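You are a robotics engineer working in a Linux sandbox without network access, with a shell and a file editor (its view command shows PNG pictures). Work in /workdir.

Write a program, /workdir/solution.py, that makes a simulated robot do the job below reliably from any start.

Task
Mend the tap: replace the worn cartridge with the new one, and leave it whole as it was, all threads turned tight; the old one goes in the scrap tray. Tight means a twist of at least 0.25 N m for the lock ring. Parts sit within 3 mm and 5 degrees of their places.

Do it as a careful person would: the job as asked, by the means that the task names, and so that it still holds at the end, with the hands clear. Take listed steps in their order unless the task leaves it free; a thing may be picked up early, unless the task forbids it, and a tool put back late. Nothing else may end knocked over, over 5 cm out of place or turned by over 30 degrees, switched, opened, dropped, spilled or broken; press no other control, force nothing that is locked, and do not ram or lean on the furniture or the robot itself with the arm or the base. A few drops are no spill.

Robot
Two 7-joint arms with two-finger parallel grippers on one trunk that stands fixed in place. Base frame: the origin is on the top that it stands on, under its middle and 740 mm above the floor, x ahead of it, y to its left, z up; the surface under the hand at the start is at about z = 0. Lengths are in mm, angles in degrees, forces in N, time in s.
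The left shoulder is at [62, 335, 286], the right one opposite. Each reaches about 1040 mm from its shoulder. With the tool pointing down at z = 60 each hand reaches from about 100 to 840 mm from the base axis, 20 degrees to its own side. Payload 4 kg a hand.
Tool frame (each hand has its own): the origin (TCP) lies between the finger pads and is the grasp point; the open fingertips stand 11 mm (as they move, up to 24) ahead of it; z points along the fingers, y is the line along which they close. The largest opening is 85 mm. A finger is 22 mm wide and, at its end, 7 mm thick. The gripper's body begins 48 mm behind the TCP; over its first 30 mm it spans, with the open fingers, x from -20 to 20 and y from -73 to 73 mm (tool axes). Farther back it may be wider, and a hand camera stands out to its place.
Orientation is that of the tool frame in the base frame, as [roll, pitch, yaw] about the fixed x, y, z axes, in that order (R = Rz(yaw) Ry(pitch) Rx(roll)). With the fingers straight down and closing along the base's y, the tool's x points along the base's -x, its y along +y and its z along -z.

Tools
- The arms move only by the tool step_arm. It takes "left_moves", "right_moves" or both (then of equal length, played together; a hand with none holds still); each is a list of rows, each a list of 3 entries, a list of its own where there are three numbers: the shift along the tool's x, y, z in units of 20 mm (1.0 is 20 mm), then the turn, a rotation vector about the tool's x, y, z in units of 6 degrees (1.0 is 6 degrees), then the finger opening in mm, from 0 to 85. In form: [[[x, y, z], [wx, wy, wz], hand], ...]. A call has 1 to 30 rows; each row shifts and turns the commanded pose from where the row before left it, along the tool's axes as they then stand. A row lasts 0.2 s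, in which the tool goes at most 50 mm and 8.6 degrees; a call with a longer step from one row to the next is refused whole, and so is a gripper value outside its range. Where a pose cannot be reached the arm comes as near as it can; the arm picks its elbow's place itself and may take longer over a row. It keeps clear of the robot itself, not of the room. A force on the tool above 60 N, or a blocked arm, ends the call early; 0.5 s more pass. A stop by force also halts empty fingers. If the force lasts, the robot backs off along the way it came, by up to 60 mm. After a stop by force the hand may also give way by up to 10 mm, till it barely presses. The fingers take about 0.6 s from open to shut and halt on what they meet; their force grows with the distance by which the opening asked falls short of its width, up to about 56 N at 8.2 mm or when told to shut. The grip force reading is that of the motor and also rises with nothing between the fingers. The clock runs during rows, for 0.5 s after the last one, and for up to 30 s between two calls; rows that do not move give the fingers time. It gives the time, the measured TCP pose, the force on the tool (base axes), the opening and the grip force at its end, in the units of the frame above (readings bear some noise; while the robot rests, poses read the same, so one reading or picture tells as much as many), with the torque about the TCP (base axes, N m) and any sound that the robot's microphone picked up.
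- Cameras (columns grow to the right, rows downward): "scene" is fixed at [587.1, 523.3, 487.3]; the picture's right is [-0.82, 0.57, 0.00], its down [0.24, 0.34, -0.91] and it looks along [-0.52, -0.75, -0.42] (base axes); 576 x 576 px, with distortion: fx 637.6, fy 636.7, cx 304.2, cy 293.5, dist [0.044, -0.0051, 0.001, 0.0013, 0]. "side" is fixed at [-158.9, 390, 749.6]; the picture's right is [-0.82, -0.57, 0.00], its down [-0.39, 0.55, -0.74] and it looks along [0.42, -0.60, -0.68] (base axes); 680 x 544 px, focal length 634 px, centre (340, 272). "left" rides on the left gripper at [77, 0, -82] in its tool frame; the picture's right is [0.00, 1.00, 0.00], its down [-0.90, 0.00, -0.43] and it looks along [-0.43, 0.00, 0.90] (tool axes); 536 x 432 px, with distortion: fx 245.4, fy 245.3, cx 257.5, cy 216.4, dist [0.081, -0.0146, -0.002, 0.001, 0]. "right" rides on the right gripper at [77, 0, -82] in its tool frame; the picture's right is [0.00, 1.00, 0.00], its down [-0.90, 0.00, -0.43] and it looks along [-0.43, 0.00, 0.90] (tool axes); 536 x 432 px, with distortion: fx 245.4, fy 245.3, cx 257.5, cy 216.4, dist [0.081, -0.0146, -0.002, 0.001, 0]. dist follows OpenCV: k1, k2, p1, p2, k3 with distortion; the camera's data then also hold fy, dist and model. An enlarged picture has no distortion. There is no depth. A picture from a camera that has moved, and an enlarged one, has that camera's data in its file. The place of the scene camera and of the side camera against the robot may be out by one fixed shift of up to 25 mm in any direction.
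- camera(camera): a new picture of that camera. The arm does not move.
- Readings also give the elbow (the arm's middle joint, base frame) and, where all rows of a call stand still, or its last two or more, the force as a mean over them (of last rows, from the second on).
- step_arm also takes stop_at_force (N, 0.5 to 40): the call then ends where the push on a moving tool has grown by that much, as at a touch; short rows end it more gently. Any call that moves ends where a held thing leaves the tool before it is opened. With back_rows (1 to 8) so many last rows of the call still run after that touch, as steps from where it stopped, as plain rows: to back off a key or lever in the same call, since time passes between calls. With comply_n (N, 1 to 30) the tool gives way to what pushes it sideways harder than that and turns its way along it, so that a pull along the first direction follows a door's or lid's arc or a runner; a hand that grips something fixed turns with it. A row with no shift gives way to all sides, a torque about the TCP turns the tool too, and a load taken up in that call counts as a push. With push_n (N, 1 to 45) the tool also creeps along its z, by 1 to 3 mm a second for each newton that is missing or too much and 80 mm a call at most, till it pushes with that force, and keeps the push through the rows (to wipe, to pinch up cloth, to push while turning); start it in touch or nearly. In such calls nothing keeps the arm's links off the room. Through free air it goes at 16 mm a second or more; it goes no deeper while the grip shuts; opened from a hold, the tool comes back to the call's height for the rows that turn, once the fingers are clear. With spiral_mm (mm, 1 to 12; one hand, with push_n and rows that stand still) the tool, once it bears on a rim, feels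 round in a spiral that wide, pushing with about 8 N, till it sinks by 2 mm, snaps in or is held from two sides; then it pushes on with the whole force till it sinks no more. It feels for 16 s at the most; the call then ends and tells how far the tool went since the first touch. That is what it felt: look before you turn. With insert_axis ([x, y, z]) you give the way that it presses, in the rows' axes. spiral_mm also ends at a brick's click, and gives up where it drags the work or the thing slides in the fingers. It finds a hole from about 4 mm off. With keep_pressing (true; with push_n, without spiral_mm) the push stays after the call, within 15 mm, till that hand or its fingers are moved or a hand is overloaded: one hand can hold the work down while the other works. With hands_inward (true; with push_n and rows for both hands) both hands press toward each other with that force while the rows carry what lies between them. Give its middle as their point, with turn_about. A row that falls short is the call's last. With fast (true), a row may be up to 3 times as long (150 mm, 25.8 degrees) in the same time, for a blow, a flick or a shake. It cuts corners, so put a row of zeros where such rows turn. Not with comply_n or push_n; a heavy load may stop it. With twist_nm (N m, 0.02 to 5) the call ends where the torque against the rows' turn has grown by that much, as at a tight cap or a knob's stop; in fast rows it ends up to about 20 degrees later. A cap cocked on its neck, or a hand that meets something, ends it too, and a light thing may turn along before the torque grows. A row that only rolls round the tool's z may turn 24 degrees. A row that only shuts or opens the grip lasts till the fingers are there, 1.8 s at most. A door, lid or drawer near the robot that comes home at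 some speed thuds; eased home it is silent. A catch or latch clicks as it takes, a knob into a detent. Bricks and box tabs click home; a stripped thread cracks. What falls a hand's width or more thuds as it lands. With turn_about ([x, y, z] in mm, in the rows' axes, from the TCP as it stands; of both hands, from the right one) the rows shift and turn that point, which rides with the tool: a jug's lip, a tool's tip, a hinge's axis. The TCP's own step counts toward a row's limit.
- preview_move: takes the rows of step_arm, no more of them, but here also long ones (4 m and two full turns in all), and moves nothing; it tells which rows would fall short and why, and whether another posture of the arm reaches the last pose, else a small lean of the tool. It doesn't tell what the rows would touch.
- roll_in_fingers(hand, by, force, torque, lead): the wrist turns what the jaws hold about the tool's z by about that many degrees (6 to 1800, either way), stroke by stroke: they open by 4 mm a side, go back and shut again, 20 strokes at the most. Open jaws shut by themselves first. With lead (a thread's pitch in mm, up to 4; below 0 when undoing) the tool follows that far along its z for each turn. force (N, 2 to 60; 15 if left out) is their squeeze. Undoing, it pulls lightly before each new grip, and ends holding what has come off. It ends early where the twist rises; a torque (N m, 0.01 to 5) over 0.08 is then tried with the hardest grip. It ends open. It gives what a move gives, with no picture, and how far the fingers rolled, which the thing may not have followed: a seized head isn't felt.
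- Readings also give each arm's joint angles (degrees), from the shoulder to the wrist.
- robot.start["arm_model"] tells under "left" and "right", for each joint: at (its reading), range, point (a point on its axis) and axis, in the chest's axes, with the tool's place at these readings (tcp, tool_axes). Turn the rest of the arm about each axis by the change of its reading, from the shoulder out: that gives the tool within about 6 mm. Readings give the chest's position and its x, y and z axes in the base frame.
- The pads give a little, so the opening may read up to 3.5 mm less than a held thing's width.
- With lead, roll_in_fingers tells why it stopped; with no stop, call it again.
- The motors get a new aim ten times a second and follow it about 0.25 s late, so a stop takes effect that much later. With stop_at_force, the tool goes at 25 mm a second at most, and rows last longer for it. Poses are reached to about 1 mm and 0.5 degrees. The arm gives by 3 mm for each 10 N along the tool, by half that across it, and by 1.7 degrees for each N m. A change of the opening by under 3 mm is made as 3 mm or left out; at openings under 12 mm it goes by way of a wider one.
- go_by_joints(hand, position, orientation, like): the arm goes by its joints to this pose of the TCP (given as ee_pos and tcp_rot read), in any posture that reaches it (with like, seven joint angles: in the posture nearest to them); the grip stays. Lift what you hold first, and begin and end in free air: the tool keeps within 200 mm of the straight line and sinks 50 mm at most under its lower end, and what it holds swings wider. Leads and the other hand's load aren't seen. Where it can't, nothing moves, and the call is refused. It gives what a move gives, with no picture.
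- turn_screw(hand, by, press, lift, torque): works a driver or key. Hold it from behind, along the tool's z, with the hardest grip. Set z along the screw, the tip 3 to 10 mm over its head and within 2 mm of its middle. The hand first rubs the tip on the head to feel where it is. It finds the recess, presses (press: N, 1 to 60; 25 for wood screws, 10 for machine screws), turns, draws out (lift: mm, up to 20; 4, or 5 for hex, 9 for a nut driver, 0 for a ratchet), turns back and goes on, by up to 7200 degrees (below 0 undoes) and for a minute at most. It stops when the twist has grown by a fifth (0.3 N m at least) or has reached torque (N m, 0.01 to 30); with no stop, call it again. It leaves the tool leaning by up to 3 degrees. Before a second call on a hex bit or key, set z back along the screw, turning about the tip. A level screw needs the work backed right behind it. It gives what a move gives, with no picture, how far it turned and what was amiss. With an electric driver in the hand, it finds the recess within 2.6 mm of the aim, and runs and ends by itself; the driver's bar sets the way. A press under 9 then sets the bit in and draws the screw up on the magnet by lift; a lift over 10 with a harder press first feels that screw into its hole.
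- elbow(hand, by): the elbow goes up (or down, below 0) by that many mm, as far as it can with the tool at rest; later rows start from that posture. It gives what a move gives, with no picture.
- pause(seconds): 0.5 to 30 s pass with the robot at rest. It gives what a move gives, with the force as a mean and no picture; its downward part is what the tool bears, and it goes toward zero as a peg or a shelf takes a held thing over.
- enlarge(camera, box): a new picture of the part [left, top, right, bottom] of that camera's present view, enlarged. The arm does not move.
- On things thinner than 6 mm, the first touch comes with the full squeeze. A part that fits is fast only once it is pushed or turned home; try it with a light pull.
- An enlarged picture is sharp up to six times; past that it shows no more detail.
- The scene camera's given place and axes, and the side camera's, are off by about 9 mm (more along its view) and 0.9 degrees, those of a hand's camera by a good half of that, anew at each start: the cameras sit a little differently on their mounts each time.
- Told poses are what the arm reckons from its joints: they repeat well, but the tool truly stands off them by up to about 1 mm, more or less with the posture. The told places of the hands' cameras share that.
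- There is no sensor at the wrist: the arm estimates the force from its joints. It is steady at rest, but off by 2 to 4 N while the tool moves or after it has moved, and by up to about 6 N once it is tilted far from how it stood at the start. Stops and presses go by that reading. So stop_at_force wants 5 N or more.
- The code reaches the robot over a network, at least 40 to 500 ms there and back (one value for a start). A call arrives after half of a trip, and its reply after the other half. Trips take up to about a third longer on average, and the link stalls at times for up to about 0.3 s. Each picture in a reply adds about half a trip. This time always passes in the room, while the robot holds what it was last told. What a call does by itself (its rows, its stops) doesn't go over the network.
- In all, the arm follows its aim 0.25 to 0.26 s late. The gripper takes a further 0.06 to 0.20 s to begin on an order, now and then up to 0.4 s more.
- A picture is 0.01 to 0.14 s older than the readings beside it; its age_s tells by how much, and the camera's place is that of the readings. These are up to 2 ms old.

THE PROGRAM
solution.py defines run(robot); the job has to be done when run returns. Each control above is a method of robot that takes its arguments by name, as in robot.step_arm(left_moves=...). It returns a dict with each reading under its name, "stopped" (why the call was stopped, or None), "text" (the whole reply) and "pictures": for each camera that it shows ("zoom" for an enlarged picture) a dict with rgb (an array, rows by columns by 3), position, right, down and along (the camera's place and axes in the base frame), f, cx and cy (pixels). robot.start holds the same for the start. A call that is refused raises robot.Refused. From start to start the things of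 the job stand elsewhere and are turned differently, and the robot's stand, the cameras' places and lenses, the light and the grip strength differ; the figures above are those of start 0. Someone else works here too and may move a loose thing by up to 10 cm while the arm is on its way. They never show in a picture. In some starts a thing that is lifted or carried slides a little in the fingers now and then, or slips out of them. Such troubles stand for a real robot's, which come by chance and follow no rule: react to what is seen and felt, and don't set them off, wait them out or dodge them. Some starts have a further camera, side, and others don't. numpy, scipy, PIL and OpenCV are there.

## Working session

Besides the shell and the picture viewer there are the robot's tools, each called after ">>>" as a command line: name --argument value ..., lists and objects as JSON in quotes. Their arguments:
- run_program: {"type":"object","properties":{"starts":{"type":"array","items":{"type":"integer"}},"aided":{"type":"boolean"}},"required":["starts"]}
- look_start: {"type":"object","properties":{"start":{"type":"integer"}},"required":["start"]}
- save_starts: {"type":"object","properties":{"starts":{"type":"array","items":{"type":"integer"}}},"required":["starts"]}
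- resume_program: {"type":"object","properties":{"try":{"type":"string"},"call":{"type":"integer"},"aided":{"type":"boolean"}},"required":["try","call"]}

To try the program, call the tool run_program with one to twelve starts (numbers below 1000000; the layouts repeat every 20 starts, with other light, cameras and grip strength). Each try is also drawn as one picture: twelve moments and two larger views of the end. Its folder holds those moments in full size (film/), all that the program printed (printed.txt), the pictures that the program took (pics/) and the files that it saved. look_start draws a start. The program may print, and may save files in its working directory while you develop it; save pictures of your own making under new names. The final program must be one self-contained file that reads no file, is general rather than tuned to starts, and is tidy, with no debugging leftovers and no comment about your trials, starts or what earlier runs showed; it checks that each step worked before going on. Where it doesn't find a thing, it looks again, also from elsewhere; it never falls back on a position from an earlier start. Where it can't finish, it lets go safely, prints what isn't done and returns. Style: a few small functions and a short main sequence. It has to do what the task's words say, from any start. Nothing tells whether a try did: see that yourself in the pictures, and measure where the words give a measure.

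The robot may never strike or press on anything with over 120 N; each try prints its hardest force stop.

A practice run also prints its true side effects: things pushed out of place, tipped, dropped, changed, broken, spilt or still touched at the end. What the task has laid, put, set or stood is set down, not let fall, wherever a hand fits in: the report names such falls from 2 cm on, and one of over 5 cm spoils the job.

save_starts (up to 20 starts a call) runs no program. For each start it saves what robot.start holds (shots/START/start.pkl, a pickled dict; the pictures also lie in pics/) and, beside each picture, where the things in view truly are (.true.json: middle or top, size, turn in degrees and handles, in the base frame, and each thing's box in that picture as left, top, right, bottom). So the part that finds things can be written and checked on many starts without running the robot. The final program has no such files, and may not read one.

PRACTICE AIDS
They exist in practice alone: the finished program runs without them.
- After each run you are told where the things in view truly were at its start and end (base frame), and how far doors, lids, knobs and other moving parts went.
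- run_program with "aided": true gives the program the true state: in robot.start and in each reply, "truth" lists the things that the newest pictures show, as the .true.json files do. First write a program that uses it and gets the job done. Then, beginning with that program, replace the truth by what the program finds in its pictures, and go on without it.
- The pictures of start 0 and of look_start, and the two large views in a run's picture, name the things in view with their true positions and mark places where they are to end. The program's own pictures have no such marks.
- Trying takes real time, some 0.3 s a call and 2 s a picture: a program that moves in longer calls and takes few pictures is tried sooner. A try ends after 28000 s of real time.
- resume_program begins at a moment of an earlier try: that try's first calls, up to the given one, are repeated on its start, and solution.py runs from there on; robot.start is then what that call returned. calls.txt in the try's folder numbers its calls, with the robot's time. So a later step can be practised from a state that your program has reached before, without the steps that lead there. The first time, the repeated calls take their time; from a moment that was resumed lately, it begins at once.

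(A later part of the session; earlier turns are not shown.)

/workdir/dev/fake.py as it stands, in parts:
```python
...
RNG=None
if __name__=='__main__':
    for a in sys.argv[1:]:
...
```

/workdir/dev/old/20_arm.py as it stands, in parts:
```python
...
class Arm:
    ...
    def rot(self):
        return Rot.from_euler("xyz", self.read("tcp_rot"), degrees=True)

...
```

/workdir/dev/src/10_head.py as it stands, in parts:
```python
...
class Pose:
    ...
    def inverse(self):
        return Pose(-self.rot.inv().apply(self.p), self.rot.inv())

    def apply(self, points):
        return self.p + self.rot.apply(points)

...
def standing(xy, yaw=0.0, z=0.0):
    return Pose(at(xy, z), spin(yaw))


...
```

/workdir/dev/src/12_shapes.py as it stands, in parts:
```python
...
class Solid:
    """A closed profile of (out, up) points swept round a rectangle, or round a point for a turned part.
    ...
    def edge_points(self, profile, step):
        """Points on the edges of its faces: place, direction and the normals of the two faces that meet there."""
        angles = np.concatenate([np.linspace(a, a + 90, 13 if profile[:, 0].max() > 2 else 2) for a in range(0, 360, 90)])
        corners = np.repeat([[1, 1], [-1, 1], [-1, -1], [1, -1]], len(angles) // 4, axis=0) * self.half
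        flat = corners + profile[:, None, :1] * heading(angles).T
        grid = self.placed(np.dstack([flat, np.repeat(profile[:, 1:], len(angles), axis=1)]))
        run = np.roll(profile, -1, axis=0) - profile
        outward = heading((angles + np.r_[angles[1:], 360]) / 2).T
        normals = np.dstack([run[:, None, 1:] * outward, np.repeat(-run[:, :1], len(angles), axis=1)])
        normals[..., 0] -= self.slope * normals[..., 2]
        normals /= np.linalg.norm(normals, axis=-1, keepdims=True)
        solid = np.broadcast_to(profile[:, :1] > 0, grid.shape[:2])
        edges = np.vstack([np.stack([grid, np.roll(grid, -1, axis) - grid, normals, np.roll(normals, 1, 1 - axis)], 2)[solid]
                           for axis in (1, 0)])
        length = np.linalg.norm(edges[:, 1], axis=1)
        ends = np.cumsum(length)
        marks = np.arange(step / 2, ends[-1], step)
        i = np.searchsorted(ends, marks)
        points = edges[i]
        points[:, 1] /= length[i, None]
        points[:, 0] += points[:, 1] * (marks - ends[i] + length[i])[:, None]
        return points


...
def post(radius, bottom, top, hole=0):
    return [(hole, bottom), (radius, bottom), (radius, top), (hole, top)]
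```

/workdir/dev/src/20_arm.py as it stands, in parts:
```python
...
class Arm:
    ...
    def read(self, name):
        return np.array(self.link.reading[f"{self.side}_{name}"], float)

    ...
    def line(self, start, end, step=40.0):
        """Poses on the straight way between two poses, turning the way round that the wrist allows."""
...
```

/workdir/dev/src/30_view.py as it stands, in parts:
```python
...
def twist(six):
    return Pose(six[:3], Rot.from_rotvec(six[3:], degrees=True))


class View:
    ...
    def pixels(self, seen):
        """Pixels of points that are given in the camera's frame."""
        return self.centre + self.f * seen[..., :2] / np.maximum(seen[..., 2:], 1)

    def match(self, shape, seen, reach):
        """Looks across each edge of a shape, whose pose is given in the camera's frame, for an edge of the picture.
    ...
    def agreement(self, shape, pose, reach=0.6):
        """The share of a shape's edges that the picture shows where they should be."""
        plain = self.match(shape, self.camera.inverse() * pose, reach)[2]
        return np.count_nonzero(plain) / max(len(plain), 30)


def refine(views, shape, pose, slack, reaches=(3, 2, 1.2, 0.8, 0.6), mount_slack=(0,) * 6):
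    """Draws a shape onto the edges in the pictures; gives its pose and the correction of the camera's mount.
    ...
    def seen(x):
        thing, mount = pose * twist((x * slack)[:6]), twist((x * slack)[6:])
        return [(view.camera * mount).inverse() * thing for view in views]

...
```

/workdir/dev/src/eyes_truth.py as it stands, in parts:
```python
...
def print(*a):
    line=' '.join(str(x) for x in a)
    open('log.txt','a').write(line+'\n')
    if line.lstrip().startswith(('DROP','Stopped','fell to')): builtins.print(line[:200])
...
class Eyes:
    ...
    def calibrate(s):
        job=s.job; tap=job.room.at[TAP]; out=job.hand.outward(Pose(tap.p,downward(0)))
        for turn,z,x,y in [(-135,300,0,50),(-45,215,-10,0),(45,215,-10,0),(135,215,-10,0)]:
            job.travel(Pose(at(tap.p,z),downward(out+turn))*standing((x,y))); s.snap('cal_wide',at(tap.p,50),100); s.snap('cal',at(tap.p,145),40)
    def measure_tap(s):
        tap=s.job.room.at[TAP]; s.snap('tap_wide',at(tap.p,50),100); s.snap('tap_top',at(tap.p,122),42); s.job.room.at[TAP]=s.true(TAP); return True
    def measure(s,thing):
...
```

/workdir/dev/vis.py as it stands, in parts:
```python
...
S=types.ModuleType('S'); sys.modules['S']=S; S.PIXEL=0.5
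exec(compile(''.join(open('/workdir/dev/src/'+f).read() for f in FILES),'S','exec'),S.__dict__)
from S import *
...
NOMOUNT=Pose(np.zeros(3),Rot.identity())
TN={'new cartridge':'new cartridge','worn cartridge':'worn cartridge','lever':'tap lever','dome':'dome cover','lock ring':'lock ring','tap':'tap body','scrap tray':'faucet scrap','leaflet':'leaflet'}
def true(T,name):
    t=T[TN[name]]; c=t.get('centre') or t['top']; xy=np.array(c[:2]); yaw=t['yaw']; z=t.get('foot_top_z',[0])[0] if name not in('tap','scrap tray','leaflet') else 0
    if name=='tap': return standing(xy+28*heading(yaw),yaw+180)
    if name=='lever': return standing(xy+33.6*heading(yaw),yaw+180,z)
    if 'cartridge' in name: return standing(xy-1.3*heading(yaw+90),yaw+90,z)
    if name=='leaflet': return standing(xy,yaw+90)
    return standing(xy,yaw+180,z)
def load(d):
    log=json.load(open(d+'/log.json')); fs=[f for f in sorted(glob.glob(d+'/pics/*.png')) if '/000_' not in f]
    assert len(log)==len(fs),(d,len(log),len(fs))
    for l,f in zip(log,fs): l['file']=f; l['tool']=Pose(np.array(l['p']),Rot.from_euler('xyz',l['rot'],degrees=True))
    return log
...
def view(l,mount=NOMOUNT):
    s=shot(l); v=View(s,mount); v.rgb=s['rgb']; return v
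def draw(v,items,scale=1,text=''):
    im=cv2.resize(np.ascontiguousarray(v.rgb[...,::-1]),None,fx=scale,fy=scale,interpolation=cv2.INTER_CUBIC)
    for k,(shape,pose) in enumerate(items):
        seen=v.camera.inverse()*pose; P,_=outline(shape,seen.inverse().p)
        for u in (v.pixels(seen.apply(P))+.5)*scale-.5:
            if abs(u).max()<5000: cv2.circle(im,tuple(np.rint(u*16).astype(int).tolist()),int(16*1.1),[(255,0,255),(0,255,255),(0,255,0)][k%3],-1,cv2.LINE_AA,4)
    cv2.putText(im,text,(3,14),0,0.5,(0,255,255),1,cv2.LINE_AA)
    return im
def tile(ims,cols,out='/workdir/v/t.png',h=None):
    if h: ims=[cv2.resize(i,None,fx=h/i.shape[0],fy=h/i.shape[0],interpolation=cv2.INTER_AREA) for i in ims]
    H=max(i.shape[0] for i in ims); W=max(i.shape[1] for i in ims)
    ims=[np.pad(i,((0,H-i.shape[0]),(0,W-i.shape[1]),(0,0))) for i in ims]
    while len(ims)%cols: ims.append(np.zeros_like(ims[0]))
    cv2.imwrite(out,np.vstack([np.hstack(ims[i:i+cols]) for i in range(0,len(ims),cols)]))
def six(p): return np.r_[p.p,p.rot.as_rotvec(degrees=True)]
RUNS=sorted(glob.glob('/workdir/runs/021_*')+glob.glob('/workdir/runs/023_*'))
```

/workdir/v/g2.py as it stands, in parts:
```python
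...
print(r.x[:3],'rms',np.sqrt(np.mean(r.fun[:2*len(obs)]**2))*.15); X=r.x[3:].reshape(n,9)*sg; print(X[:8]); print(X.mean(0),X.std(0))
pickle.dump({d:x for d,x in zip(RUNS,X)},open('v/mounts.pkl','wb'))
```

```bash
cd /workdir; cat > v/g3.py <<'EOF'
import sys; sys.path.insert(0,'/workdir/dev')
from vis import *
M=pickle.load(open('v/mounts.pkl','rb'))
rs=np.arange(4,36,.25); zs=np.arange(-2,156,.25); ph=np.radians(np.arange(0,360,10))
H={}
for d in RUNS[:16]:
    log=load(d); m=twist(M[d][:6]); t0=log[0]['truth'].get('tap body') or log[3]['truth']['tap body']
    for l in log:
        if l['tag'] not in('cal','tap_top','tap_wide','cal_wide'): continue
        t=l['truth']['tap body']
        if t['centre']!=t0['centre'] or t['yaw']!=t0['yaw']: continue
        tap=true(l['truth'],'tap')*twist(np.r_[M[d][6:8],0,0,0,M[d][8]])
        key=l['fitted'][-1] if l['fitted'] else 'none'
        if 'cartridge' in key or key=='none': key='cartridge'
        v=view(l,m); seen=v.camera.inverse()*tap; Rm=seen.rot.as_matrix()
        P=np.stack(np.broadcast_arrays(rs[None,:,None]*np.cos(ph),rs[None,:,None]*np.sin(ph),zs[:,None,None]),-1).astype(np.float32)
        C=P@Rm.T.astype(np.float32)+seen.p.astype(np.float32); T=np.c_[-np.sin(ph),np.cos(ph),0*ph]@Rm.T
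        N=np.cross(T.astype(np.float32),C)[...,:2]; N/=np.linalg.norm(N,axis=-1,keepdims=True)
        u=v.pixels(C).astype(np.float32).reshape(len(zs),-1,2)
        g=cv2.remap(v.grain,u,None,cv2.INTER_LINEAR).reshape(N.shape)
        e=np.sqrt(np.maximum(g[...,0]*(N[...,0]**2-N[...,1]**2)+g[...,1]*2*N[...,0]*N[...,1],0)); e=e/(e+3*v.faint)
        H.setdefault(key,[]).append(e.mean(2))
ims=[]
for k,h in H.items():
    h=np.mean(h,0); h=h-cv2.GaussianBlur(h,(0,0),6); im=cv2.applyColorMap(np.clip(h/h.max()*255,0,255).astype(np.uint8),cv2.COLORMAP_INFERNO)[::-1]
    im=cv2.resize(im,None,fx=2.5,fy=1.75,interpolation=cv2.INTER_LINEAR)
    for z in range(0,156,10): y=int((zs[-1]-z)*7); cv2.line(im,(0,y),(8,y),(0,255,0)); cv2.putText(im,str(z),(9,y+4),0,.4,(0,255,0))
    for r in range(10,36,5): x=int((r-4)*10); cv2.line(im,(x,0),(x,8),(0,255,0)); cv2.putText(im,str(r),(x-8,20),0,.4,(0,255,0))
    cv2.putText(im,k,(60,40),0,.6,(255,255,0)); ims.append(im)
    mx=cv2.dilate(h,np.ones((15,7))); pk=np.argwhere((h==mx)&(h>.22*h.max())); print(k,sorted([(float(zs[i]),float(rs[j]),round(float(h[i,j]/h.max()),2)) for i,j in pk],key=lambda a:-a[2])[:12])
tile(ims,4)
EOF
time python3 v/g3.py
```

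```text
lever [(149.75, 21.0, 1.0), (145.5, 24.25, 0.71), (117.75, 27.5, 0.41), (123.5, 23.75, 0.33), (139.25, 27.0, 0.24), (110.25, 28.75, 0.23), (155.25, 18.5, 0.23)]
dome [(124.75, 12.25, 1.0), (118.25, 27.5, 0.79), (121.75, 13.75, 0.56), (112.5, 29.0, 0.52), (124.25, 5.0, 0.46), (134.25, 8.75, 0.45), (141.5, 5.0, 0.42), (124.25, 24.5, 0.3), (21.5, 31.5, 0.27), (17.5, 31.25, 0.26), (126.5, 20.0, 0.25), (154.75, 4.0, 0.24)]
lock ring [(123.5, 12.25, 1.0), (114.5, 24.75, 0.96), (118.75, 13.75, 0.69), (99.25, 28.5, 0.43), (106.5, 27.75, 0.43), (94.25, 28.5, 0.4), (140.5, 5.25, 0.37), (134.0, 8.25, 0.34), (131.0, 9.5, 0.3)]
cartridge [(95.25, 28.5, 1.0), (109.5, 19.0, 0.73), (123.5, 12.25, 0.53), (110.25, 22.5, 0.37), (110.5, 12.25, 0.32), (96.5, 21.75, 0.31), (106.25, 11.25, 0.28), (119.25, 14.25, 0.25), (18.0, 31.5, 0.24), (21.5, 31.5, 0.24)]
real	1m41.886s
user	1m34.755s
sys	0m9.389s
```

View /workdir/v/t.png

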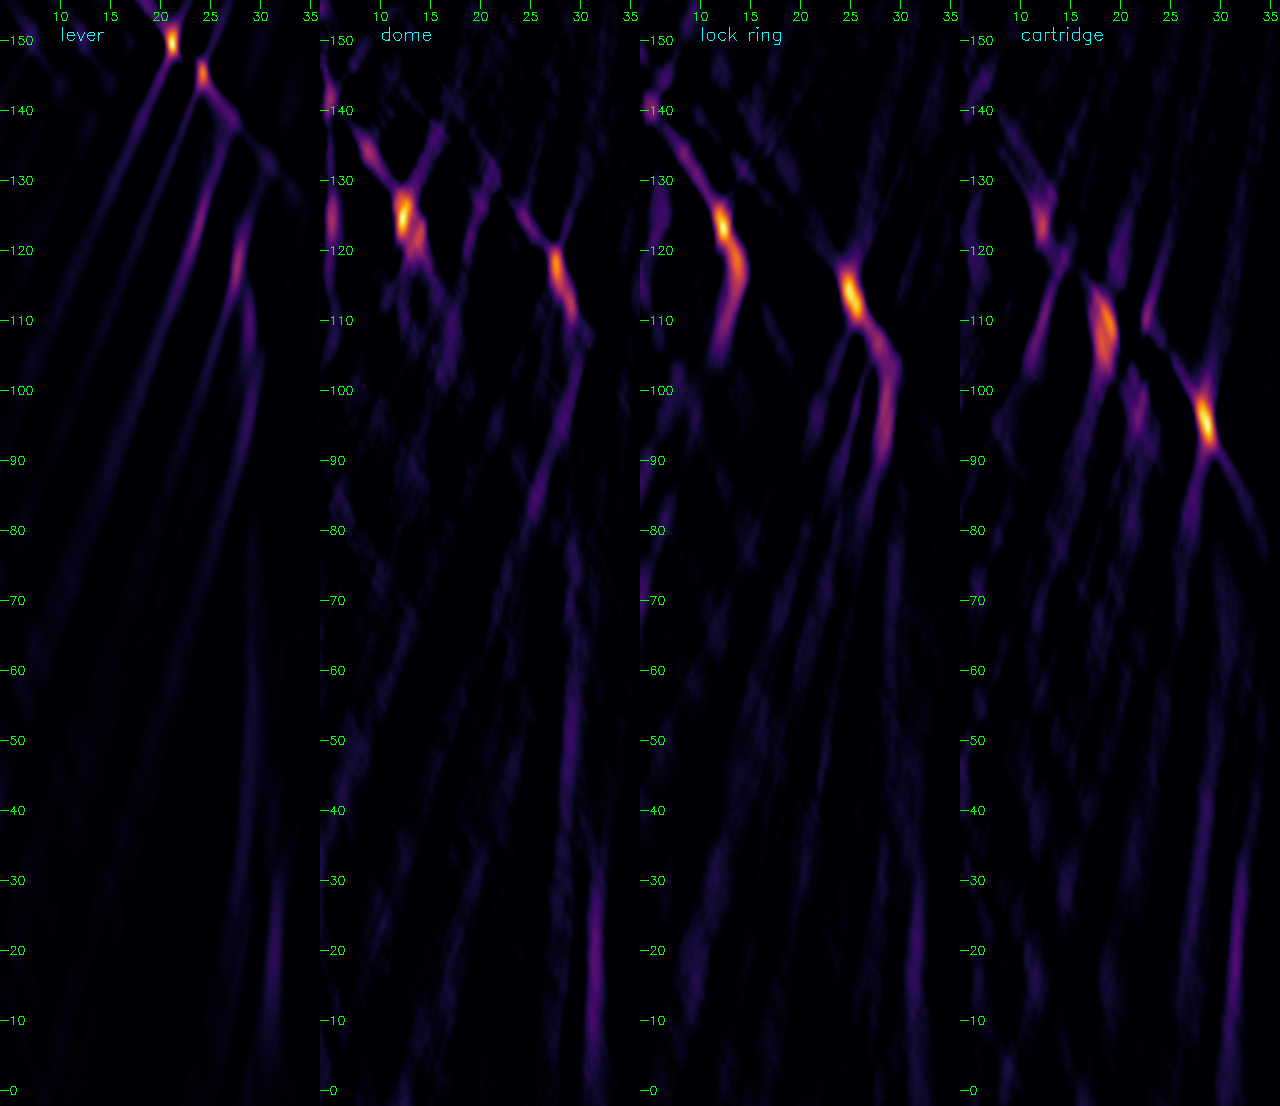

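```bash
cd /workdir; cat > dev/bundle.py <<'EOF'
"""Fits shape dimensions to the saved pictures."""
import sys; sys.path.insert(0,'/workdir/dev')
from vis import *
from scipy.spatial import cKDTree
import copy,inspect
src=inspect.getsource
# keep the sampling fixed while dimensions are varied
code=open('/workdir/dev/src/12_shapes.py').read()
code=code.replace("        i = np.searchsorted(ends, marks)\n","""        i = np.searchsorted(ends, marks); frac=(marks-ends[i]+length[i])/length[i]
        if KEEP['use'] is not None: i,frac=KEEP['use'].pop(0)
        KEEP['got'].append((i,frac))
""").replace("(marks - ends[i] + length[i])[:, None]","(frac*length[i])[:, None]")
S.KEEP=KEEP={'use':None,'got':[]}; exec(code,S.__dict__); Solid=S.Solid; outline=S.outline
G=dict(px=71,py=53,pz=17.5,fr=31.5,fz=21.5,br=28.5,bz=96,nr=22,nz=110,bore=19,
 sx=126,sw=15,sz=82,ss=.18,st=20,
 capr=21,capz=25,hubr=24.1,hubz=20.7,hub0=0,dotx=8.8,doty=4,dotr=2.45,dotz=25.8,h0=18,h1=90,hw=9,hz=32.5,hs=.12,ht=7,
 dr=28,dz=18.5,dr1=27,dz1=21.5,dr2=24,dz2=23.5,dh=13.8,dtop=24,d0=0,dhz=20,
 rr=24.7,rz=15,rh=13.4,rhz=10,r0=0,
 cr=17.5,cz=42,c0=0,kr=12.2,kz=54.5,tw=4.2,tz=71,ribx=19.5,ribw=1.8,rib0=2,rib1=38,
 tx=44,ty=39,tr=11,tz_=30,tri=8)
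if os.path.exists('/workdir/v/geom.json'): G.update(json.load(open('/workdir/v/geom.json')))
def lift(solids,z,yaw=0):
    return solids
def build(g):
    g=types.SimpleNamespace(**g); o={}
    o['tap']=[Solid(post(1,0,g.pz),half=(g.px,g.py),step=4),Solid([(0,g.pz),(g.fr,g.pz),(g.fr,g.fz),(g.br,g.fz+1),(g.br,g.bz),(g.nr,g.bz+1.5),(g.nr,g.nz),(g.bore,g.nz),(g.bore,70),(0,70)]),
        Solid(post(1,g.sz-g.st,g.sz),half=((g.sx-26)/2,g.sw),middle=((g.sx+26)/2,0),slope=g.ss,step=4)]
    o['lever']=[Solid([(0,g.hub0+1),(g.hubr,g.hub0+1),(g.hubr,g.hubz+1),(g.capr,g.capz+1),(0,g.capz+1)]),
        Solid(post(1,g.hz-g.ht+1,g.hz+1),half=((g.h1-g.h0)/2,g.hw),middle=((g.h1+g.h0)/2,0),slope=g.hs),
        *[Solid(post(g.dotr,g.capz,g.dotz+1),middle=(g.dotx,y*g.doty),step=1) for y in(1,-1)]]
    o['dome']=[Solid([(25.5,g.d0+1),(g.dr,g.d0+1),(g.dr,g.dz+1),(g.dr1,g.dz1+1),(g.dr2,g.dz2+1),(g.dh,g.dtop+1),(g.dh,g.dhz+1),(25.5,g.dhz)])]
    o['lock ring']=[Solid([(22,g.r0+1),(g.rr,g.r0+1),(g.rr,g.rz+1),(g.rh,g.rz+1),(g.rh,g.rhz+1),(22,g.rhz+1)])]
    o['cartridge']=[Solid([(0,g.c0+1),(g.cr,g.c0+1),(g.cr,g.cz+1),(g.kr,g.cz+1),(g.kr,g.kz+1),(0,g.kz+1)]),Solid(post(.8,g.kz+1,g.tz+1),half=(g.tw,g.tw),step=1),
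        Solid(post(.6,g.rib0+1,g.rib1+1),half=(1.5,g.ribw),middle=(g.ribx-1.5,0))]
    o['scrap tray']=[Solid([(0,1),(g.tr-2,1),(g.tr,g.tz_+1),(g.tri,g.tz_+1),(g.tri-2,5),(0,5)],half=(g.tx,g.ty),step=4)]
    return o
SEAT={'lever':(125,0),'dome':(98,0),'lock ring':(100,0),'cartridge':(70,-90)}
class Moved:
    def __init__(s,solid,pose):
        s.s=solid; s.inv=pose.inverse(); e=solid.edges; s.edges=np.stack([pose.apply(e[:,0])]+[pose.rot.apply(e[:,k]) for k in(1,2,3)],1)
    def holds(s,P): return s.s.holds(s.inv.apply(P.reshape(-1,3)).reshape(P.shape))
def compose(o,key):
    kind,fitted=key
    if kind!='tap': return [Moved(s,standing((0,0),0,-1)) for s in o[kind]]
    out=list(o['tap'])
    for n in fitted:
        n='cartridge' if 'cartridge' in n else n
        out+=[Moved(s,standing((0,0),SEAT[n][1],SEAT[n][0]-1)) for s in o[n]]
    return out
def groups(d):
    log=load(d); out=[]
    for l in log:
        tag=l['tag']
        if tag in('cal_wide','tap_wide'):
            key=('tap',tuple(l['fitted'])); 
            if tag=='cal_wide' and out: out[-1][1].append(l)
            else: out.append([key,[l],true(l['truth'],'tap'),(1,1,.3,0,0,.5)])
        elif tag in('cal','tap_top'): out[-1][1].append(l)
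        elif tag.startswith(('table_','held_')):
            n=tag.split('_')[1]
            if l['truth'][TN[n]].get('tilt',0)>1: continue
            out.append([('cartridge' if 'cartridge' in n else n,()),[l],true(l['truth'],n),(1,1,.3 if tag[0]=='t' else .6,.3,.3,1)])
    return out
if __name__=='__main__':
    reach=float(sys.argv[1]); runs=RUNS[int(sys.argv[2])::int(sys.argv[3])]
    names=list(G); KEEP['got']=[]; base=build(G); marks=list(KEEP['got']); pert=[]
    for n in names:
        KEEP['use']=list(marks); e=.001 if n in('ss','hs') else .05; pert.append((build({**G,n:G[n]+e}),e)); KEEP['use']=None
    gs=np.array([.03 if n in('ss','hs') else 1.5 for n in names]); cache={}
    def model(key):
        if key not in cache:
            sh=compose(base,key); P=np.vstack([s.edges[:,0] for s in sh])
            cache[key]=sh,cKDTree(P),np.stack([(np.vstack([s.edges[:,0] for s in compose(o,key)])-P)/e for o,e in pert],-1)*gs
        return cache[key]
    M=pickle.load(open('/workdir/v/mounts.pkl','rb')); nG=len(names); A=np.eye(nG)*3; b=np.zeros(nG); ms=np.array([4,4,4,.4,.4,.4]); agree={}
    for d in runs:
        gr=groups(d); m=twist(M[d][:6]); n=nG+6+6*len(gr); H=np.eye(n); H[:nG,:nG]=0; h=np.zeros(n); h[nG:nG+6]=M[d][:6]/ms; local=[]
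        for gi,(key,ls,pose,sl) in enumerate(gr):
            sh,tree,dP=model(key); V=[view(l,m) for l in ls]; sl=np.array(sl,float)
            p,_=refine(V,sh,pose,sl,(2,1.2,.8)); o=nG+6+6*gi; h[o:o+6]=six(pose.inverse()*p)/np.maximum(sl,1e-3)
            for v in V:
                seen=v.camera.inverse()*p; P,N,w=v.match(sh,seen,reach)
                if not len(P): continue
                agree.setdefault(key[0]+str(len(key[1]))+ls[0]['tag'][:4],[]).append(v.agreement(sh,p))
                C=seen.apply(P); r=(C*N).sum(1); Nl=seen.rot.inv().apply(N); J=np.zeros((len(P),n)); k=np.pi/180
                J[:,:nG]=np.einsum('ij,ijk->ik',Nl,dP[tree.query(P)[1]])
                J[:,nG:nG+6]=-np.c_[N,np.cross(C,N)*k]*ms; J[:,o:o+6]=np.c_[Nl,np.cross(P,Nl)*k]*sl
                w=w/(1+(3*r/reach)**2); H+=(J.T*w)@J; h+=(J.T*w)@r
        X=np.linalg.solve(H[nG:,nG:],np.c_[H[nG:,:nG],h[nG:]])
        A+=H[:nG,:nG]-H[:nG,nG:]@X[:,:-1]; b+=h[:nG]-H[:nG,nG:]@X[:,-1]; M[d]=M[d].copy(); local=(d,X); agree.setdefault('_',[]).append(local)
    dg=-np.linalg.solve(A,b); sd=np.sqrt(np.diag(np.linalg.inv(A)))*gs
    for d,X in agree.pop('_'): M[d][:6]-=(X[:,-1]+X[:,:-1]@dg)[:6]*ms
    for n,c in zip(names,dg*gs): G[n]=round(G[n]+c*1.3,3)
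    print(' '.join(f'{n}={G[n]:.2f}({c:+.2f}~{s:.2f})' for n,c,s in zip(names,dg*gs,sd)))
    print({k:round(float(np.mean(v)),2) for k,v in agree.items()})
    json.dump(G,open('/workdir/v/geom.json','w')); pickle.dump(M,open('/workdir/v/mounts.pkl','wb'))
EOF
cat > v/show.py <<'EOF'
import sys; sys.path.insert(0,'/workdir/dev')
from bundle import *
import vis; vis.outline=S.outline
d=RUNS[int(sys.argv[1])]; M=pickle.load(open('/workdir/v/mounts.pkl','rb')); o=build(G); ims=[]
for key,ls,pose,sl in groups(d):
    sh=compose(o,key); V=[view(l,twist(M[d][:6])) for l in ls]; p,_=refine(V,sh,pose,sl,(2,1.2,.8))
    ims+=[draw(v,[(sh,p)],1,f'{len(ims)+i} {l["tag"]} {v.agreement(sh,p):.2f}') for i,(v,l) in enumerate(zip(V,ls))]
tile([ims[int(i)] for i in sys.argv[2:]],4)
EOF
rm -f v/geom.json; time python3 dev/bundle.py 3 0 4 >/dev/null;  python3 dev/bundle.py 3 1 4; python3 v/show.py 2 0 2 4 11 12 14 16 18 22 25 26 29
```

```text
px=69.93(-0.26~0.07) py=52.15(-0.14~0.05) pz=17.67(+0.03~0.24) fr=30.73(+0.04~0.03) fz=21.70(+0.04~0.28) br=27.95(-0.08~0.02) bz=96.84(+0.29~0.19) nr=21.98(+0.03~0.04) nz=110.08(+0.03~0.20) bore=18.58(-0.07~0.04) sx=126.35(+0.13~0.84) sw=14.50(-0.18~0.03) sz=81.72(-0.15~0.25) ss=0.20(+0.01~0.01) st=17.90(-0.56~0.29) capr=20.96(+0.08~0.02) capz=24.35(-0.16~0.19) hubr=23.76(+0.02~0.02) hubz=19.25(-0.53~0.19) hub0=-0.24(-0.76~0.22) dotx=9.04(+0.10~0.04) doty=3.99(+0.02~0.03) dotr=2.62(-0.01~0.02) dotz=24.86(-0.28~0.19) h0=17.63(+0.14~0.06) h1=87.95(-0.21~0.38) hw=8.51(-0.13~0.02) hz=29.79(-0.82~0.20) hs=0.14(+0.01~0.00) ht=5.31(-0.66~0.18) dr=27.66(-0.07~0.03) dz=17.22(+0.23~0.33) dr1=27.24(+0.03~0.13) dz1=19.43(+0.07~0.32) dr2=23.49(-0.39~0.03) dz2=24.36(+0.66~0.19) dh=13.72(+0.01~0.04) dtop=23.96(+0.15~0.20) d0=-1.24(-0.23~0.24) dhz=19.61(+0.23~0.25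) rr=24.52(-0.01~0.03) rz=14.45(+0.03~0.20) rh=13.05(-0.03~0.03) rhz=10.89(+0.13~0.24) r0=-1.24(-0.11~0.25) cr=17.29(-0.08~0.03) cz=40.58(-0.43~0.20) c0=1.14(-0.19~0.35) kr=11.96(-0.03~0.02) kz=54.32(+0.04~0.19) tw=3.75(-0.06~0.02) tz=70.39(-0.15~0.19) ribx=19.16(-0.02~0.18) ribw=2.71(+0.07~0.04) rib0=3.65(+0.62~0.56) rib1=38.75(+0.21~0.47) tx=43.43(-0.18~0.30) ty=38.66(+0.02~0.30) tr=10.03(-0.39~0.31) tz_=31.30(+0.39~0.34) tri=7.75(-0.24~0.31)
{'tap4cal_': 0.71, 'tap4tap_': 0.76, 'lever0held': 0.8, 'tap3tap_': 0.66, 'dome0held': 0.56, 'tap2tap_': 0.72, 'lock ring0held': 0.7, 'tap1tap_': 0.69, 'cartridge0held': 0.81, 'scrap tray0tabl': 0.53, 'cartridge0tabl': 0.86, 'tap0tap_': 0.6, 'lock ring0tabl': 0.76, 'dome0tabl': 0.63, 'lever0tabl': 0.81}
real	0m26.656s
user	0m43.823s
sys	0m0.667s
```

View /workdir/v/t.png

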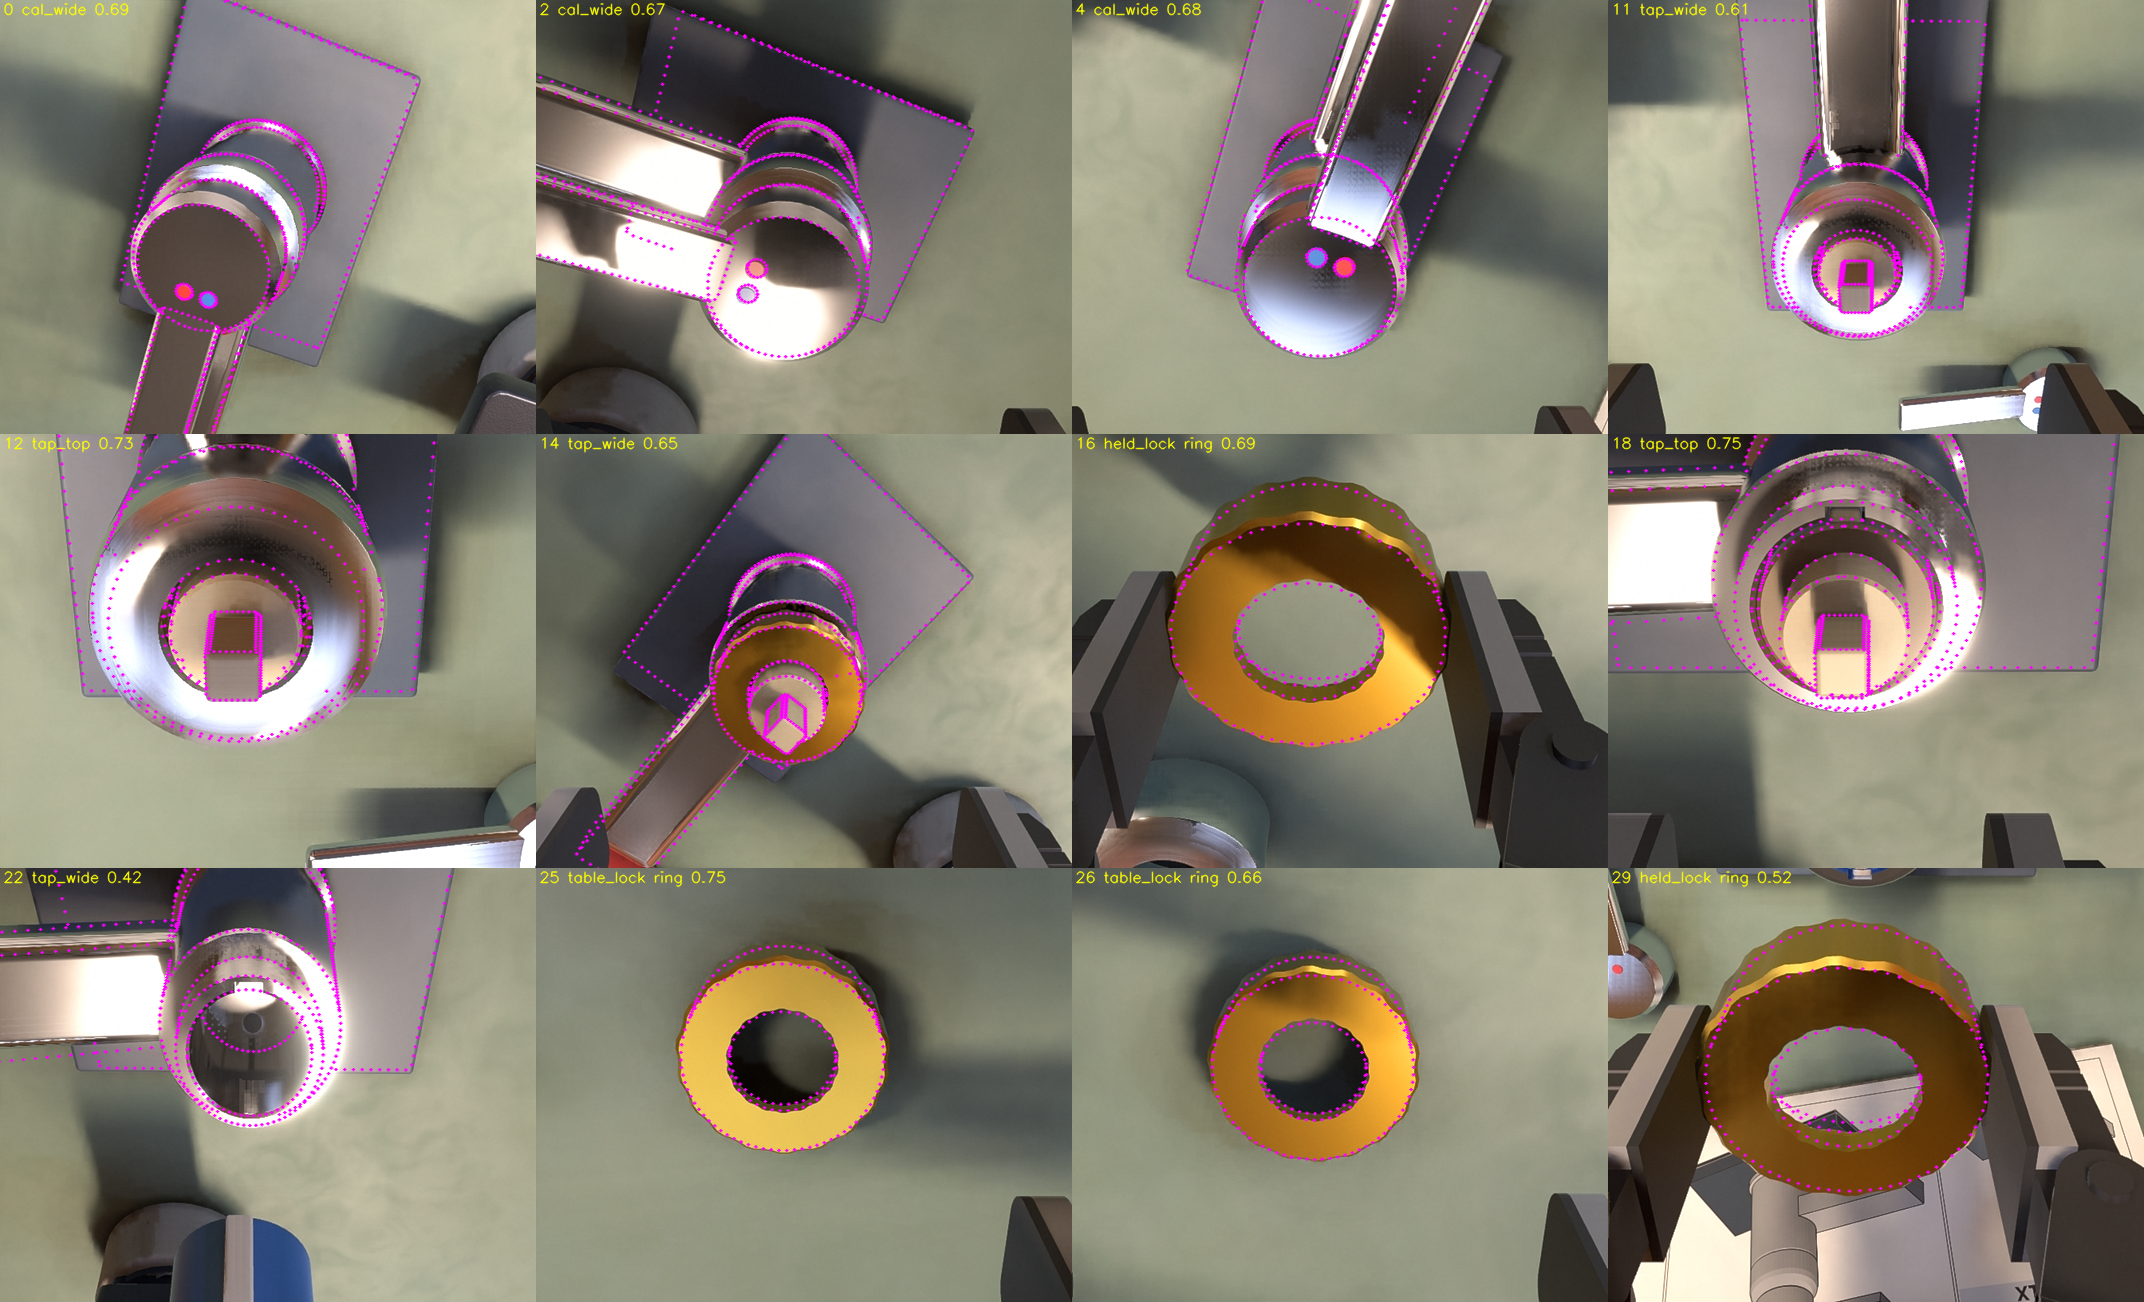

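```bash
cd /workdir; python3 - <<'EOF'
import json
p='dev/bundle.py'; s=open(p).read()
s=s.replace("Solid(post(1,0,g.pz),half=(g.px,g.py),step=4)","Solid([(0,0),(1.5,0),(1.5,g.pz-1.5),(.01,g.pz),(0,g.pz)],half=(g.px,g.py),middle=(g.pm,0),step=4)")
s=s.replace("G=dict(px=71,","G=dict(pm=6,rr1=24,rz1=14,px=71,")
s=s.replace("(g.rr,g.rz+1),(g.rh,g.rz+1)","(g.rr,g.rz1+1),(g.rr1,g.rz+1),(g.rh,g.rz+1)")
s=s.replace("Solid([(25.5,g.d0+1),(g.dr,g.d0+1),(g.dr,g.dz+1),(g.dr1,g.dz1+1),(g.dr2,g.dz2+1),(g.dh,g.dtop+1),(g.dh,g.dhz+1),(25.5,g.dhz)])","Solid([(25.5,g.d0+1),(g.dr,g.d0+1),(g.dr,g.dz+1),(g.dr1,g.dz1+1),(g.dr2,g.dz2+1),(g.dr2-3,g.dtop+1),(g.dh,g.dtop+1),(g.dh,g.dhz+1),(25.5,g.dhz)])")
open(p,'w').write(s)
g=json.load(open('v/geom.json')); g.update(px=76,pm=6,py=52.4,pz=18,rr=25,r0=0,rz=15,rz1=13.8,rr1=24.1,rhz=10,dz=15,dr=27.9,dr1=27.3,dz1=18.5,dr2=25,dz2=22,d0=0,sx=120); json.dump(g,open('v/geom.json','w'))
EOF
export OMP_NUM_THREADS=1 OPENBLAS_NUM_THREADS=1; python3 dev/bundle.py 4 0 4 >/dev/null;python3 dev/bundle.py 2.5 2 4 >/dev/null; python3 dev/bundle.py 1.5 0 2 >/dev/null;  python3 dev/bundle.py 1.2 1 2 >/dev/null; python3 dev/bundle.py 1 0 1; python3 v/show.py 3 0 2 10 13 18 19 20 21 24 30 33 35
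```

```text
pm=5.02(-0.00~0.01) rr1=24.48(+0.03~0.02) rz1=13.24(-0.07~0.17) px=75.50(+0.13~0.03) py=52.55(+0.08~0.02) pz=17.59(-0.07~0.16) fr=30.98(+0.03~0.02) fz=20.36(-0.06~0.19) br=28.03(+0.06~0.01) bz=97.41(+0.07~0.15) nr=22.07(+0.02~0.02) nz=110.30(+0.05~0.15) bore=18.66(+0.07~0.02) sx=120.84(+0.03~0.85) sw=14.32(+0.04~0.02) sz=79.13(-0.02~0.20) ss=0.21(-0.00~0.00) st=13.30(+0.00~0.17) capr=20.94(-0.00~0.01) capz=24.89(+0.16~0.15) hubr=23.94(+0.03~0.02) hubz=17.52(+0.12~0.18) hub0=0.97(+0.26~0.17) dotx=8.98(-0.03~0.02) doty=4.00(-0.00~0.02) dotr=2.65(+0.00~0.01) dotz=25.46(+0.17~0.15) h0=17.73(-0.00~0.04) h1=89.72(+0.41~0.21) hw=8.55(+0.05~0.01) hz=29.31(+0.08~0.15) hs=0.12(-0.00~0.00) ht=2.26(-0.39~0.12) dr=28.02(+0.15~0.02) dz=11.63(-1.75~0.46) dr1=27.33(+0.01~0.01) dz1=19.85(+0.16~0.15) dr2=24.82(+0.06~0.03) dz2=21.94(+0.52~0.21) dh=13.89(+0.03~0.02) dtop=23.96(+0.11~0.15) d0=-1.32(+0.46~0.18) dhz=18.96(+0.04~0.17) rr=25.15(+0.09~0.02) rz=14.57(+0.07~0.15) rh=13.27(+0.02~0.02) rhz=10.69(+0.09~0.16) r0=-0.93(+0.12~0.18) cr=17.48(+0.04~0.02) cz=40.17(+0.09~0.15) c0=1.05(+0.17~0.20) kr=12.03(+0.01~0.01) kz=54.08(+0.04~0.15) tw=3.68(-0.01~0.01) tz=70.31(+0.07~0.15) ribx=19.41(+0.03~0.07) ribw=2.61(-0.01~0.03) rib0=3.72(+0.05~0.33) rib1=38.65(+0.05~0.28) tx=42.89(+0.10~0.24) ty=38.38(+0.10~0.24) tr=9.31(-0.02~0.24) tz_=33.00(+0.11~0.24) tri=7.53(-0.04~0.24)
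{'tap4cal_': 0.75, 'tap4tap_': 0.81, 'lever0held': 0.82, 'tap3tap_': 0.74, 'dome0held': 0.77, 'tap2tap_': 0.81, 'lock ring0held': 0.88, 'tap1tap_': 0.75, 'cartridge0held': 0.82, 'scrap tray0tabl': 0.53, 'cartridge0tabl': 0.86, 'tap0tap_': 0.7, 'lock ring0tabl': 0.94, 'dome0tabl': 0.79, 'lever0tabl': 0.73}
```

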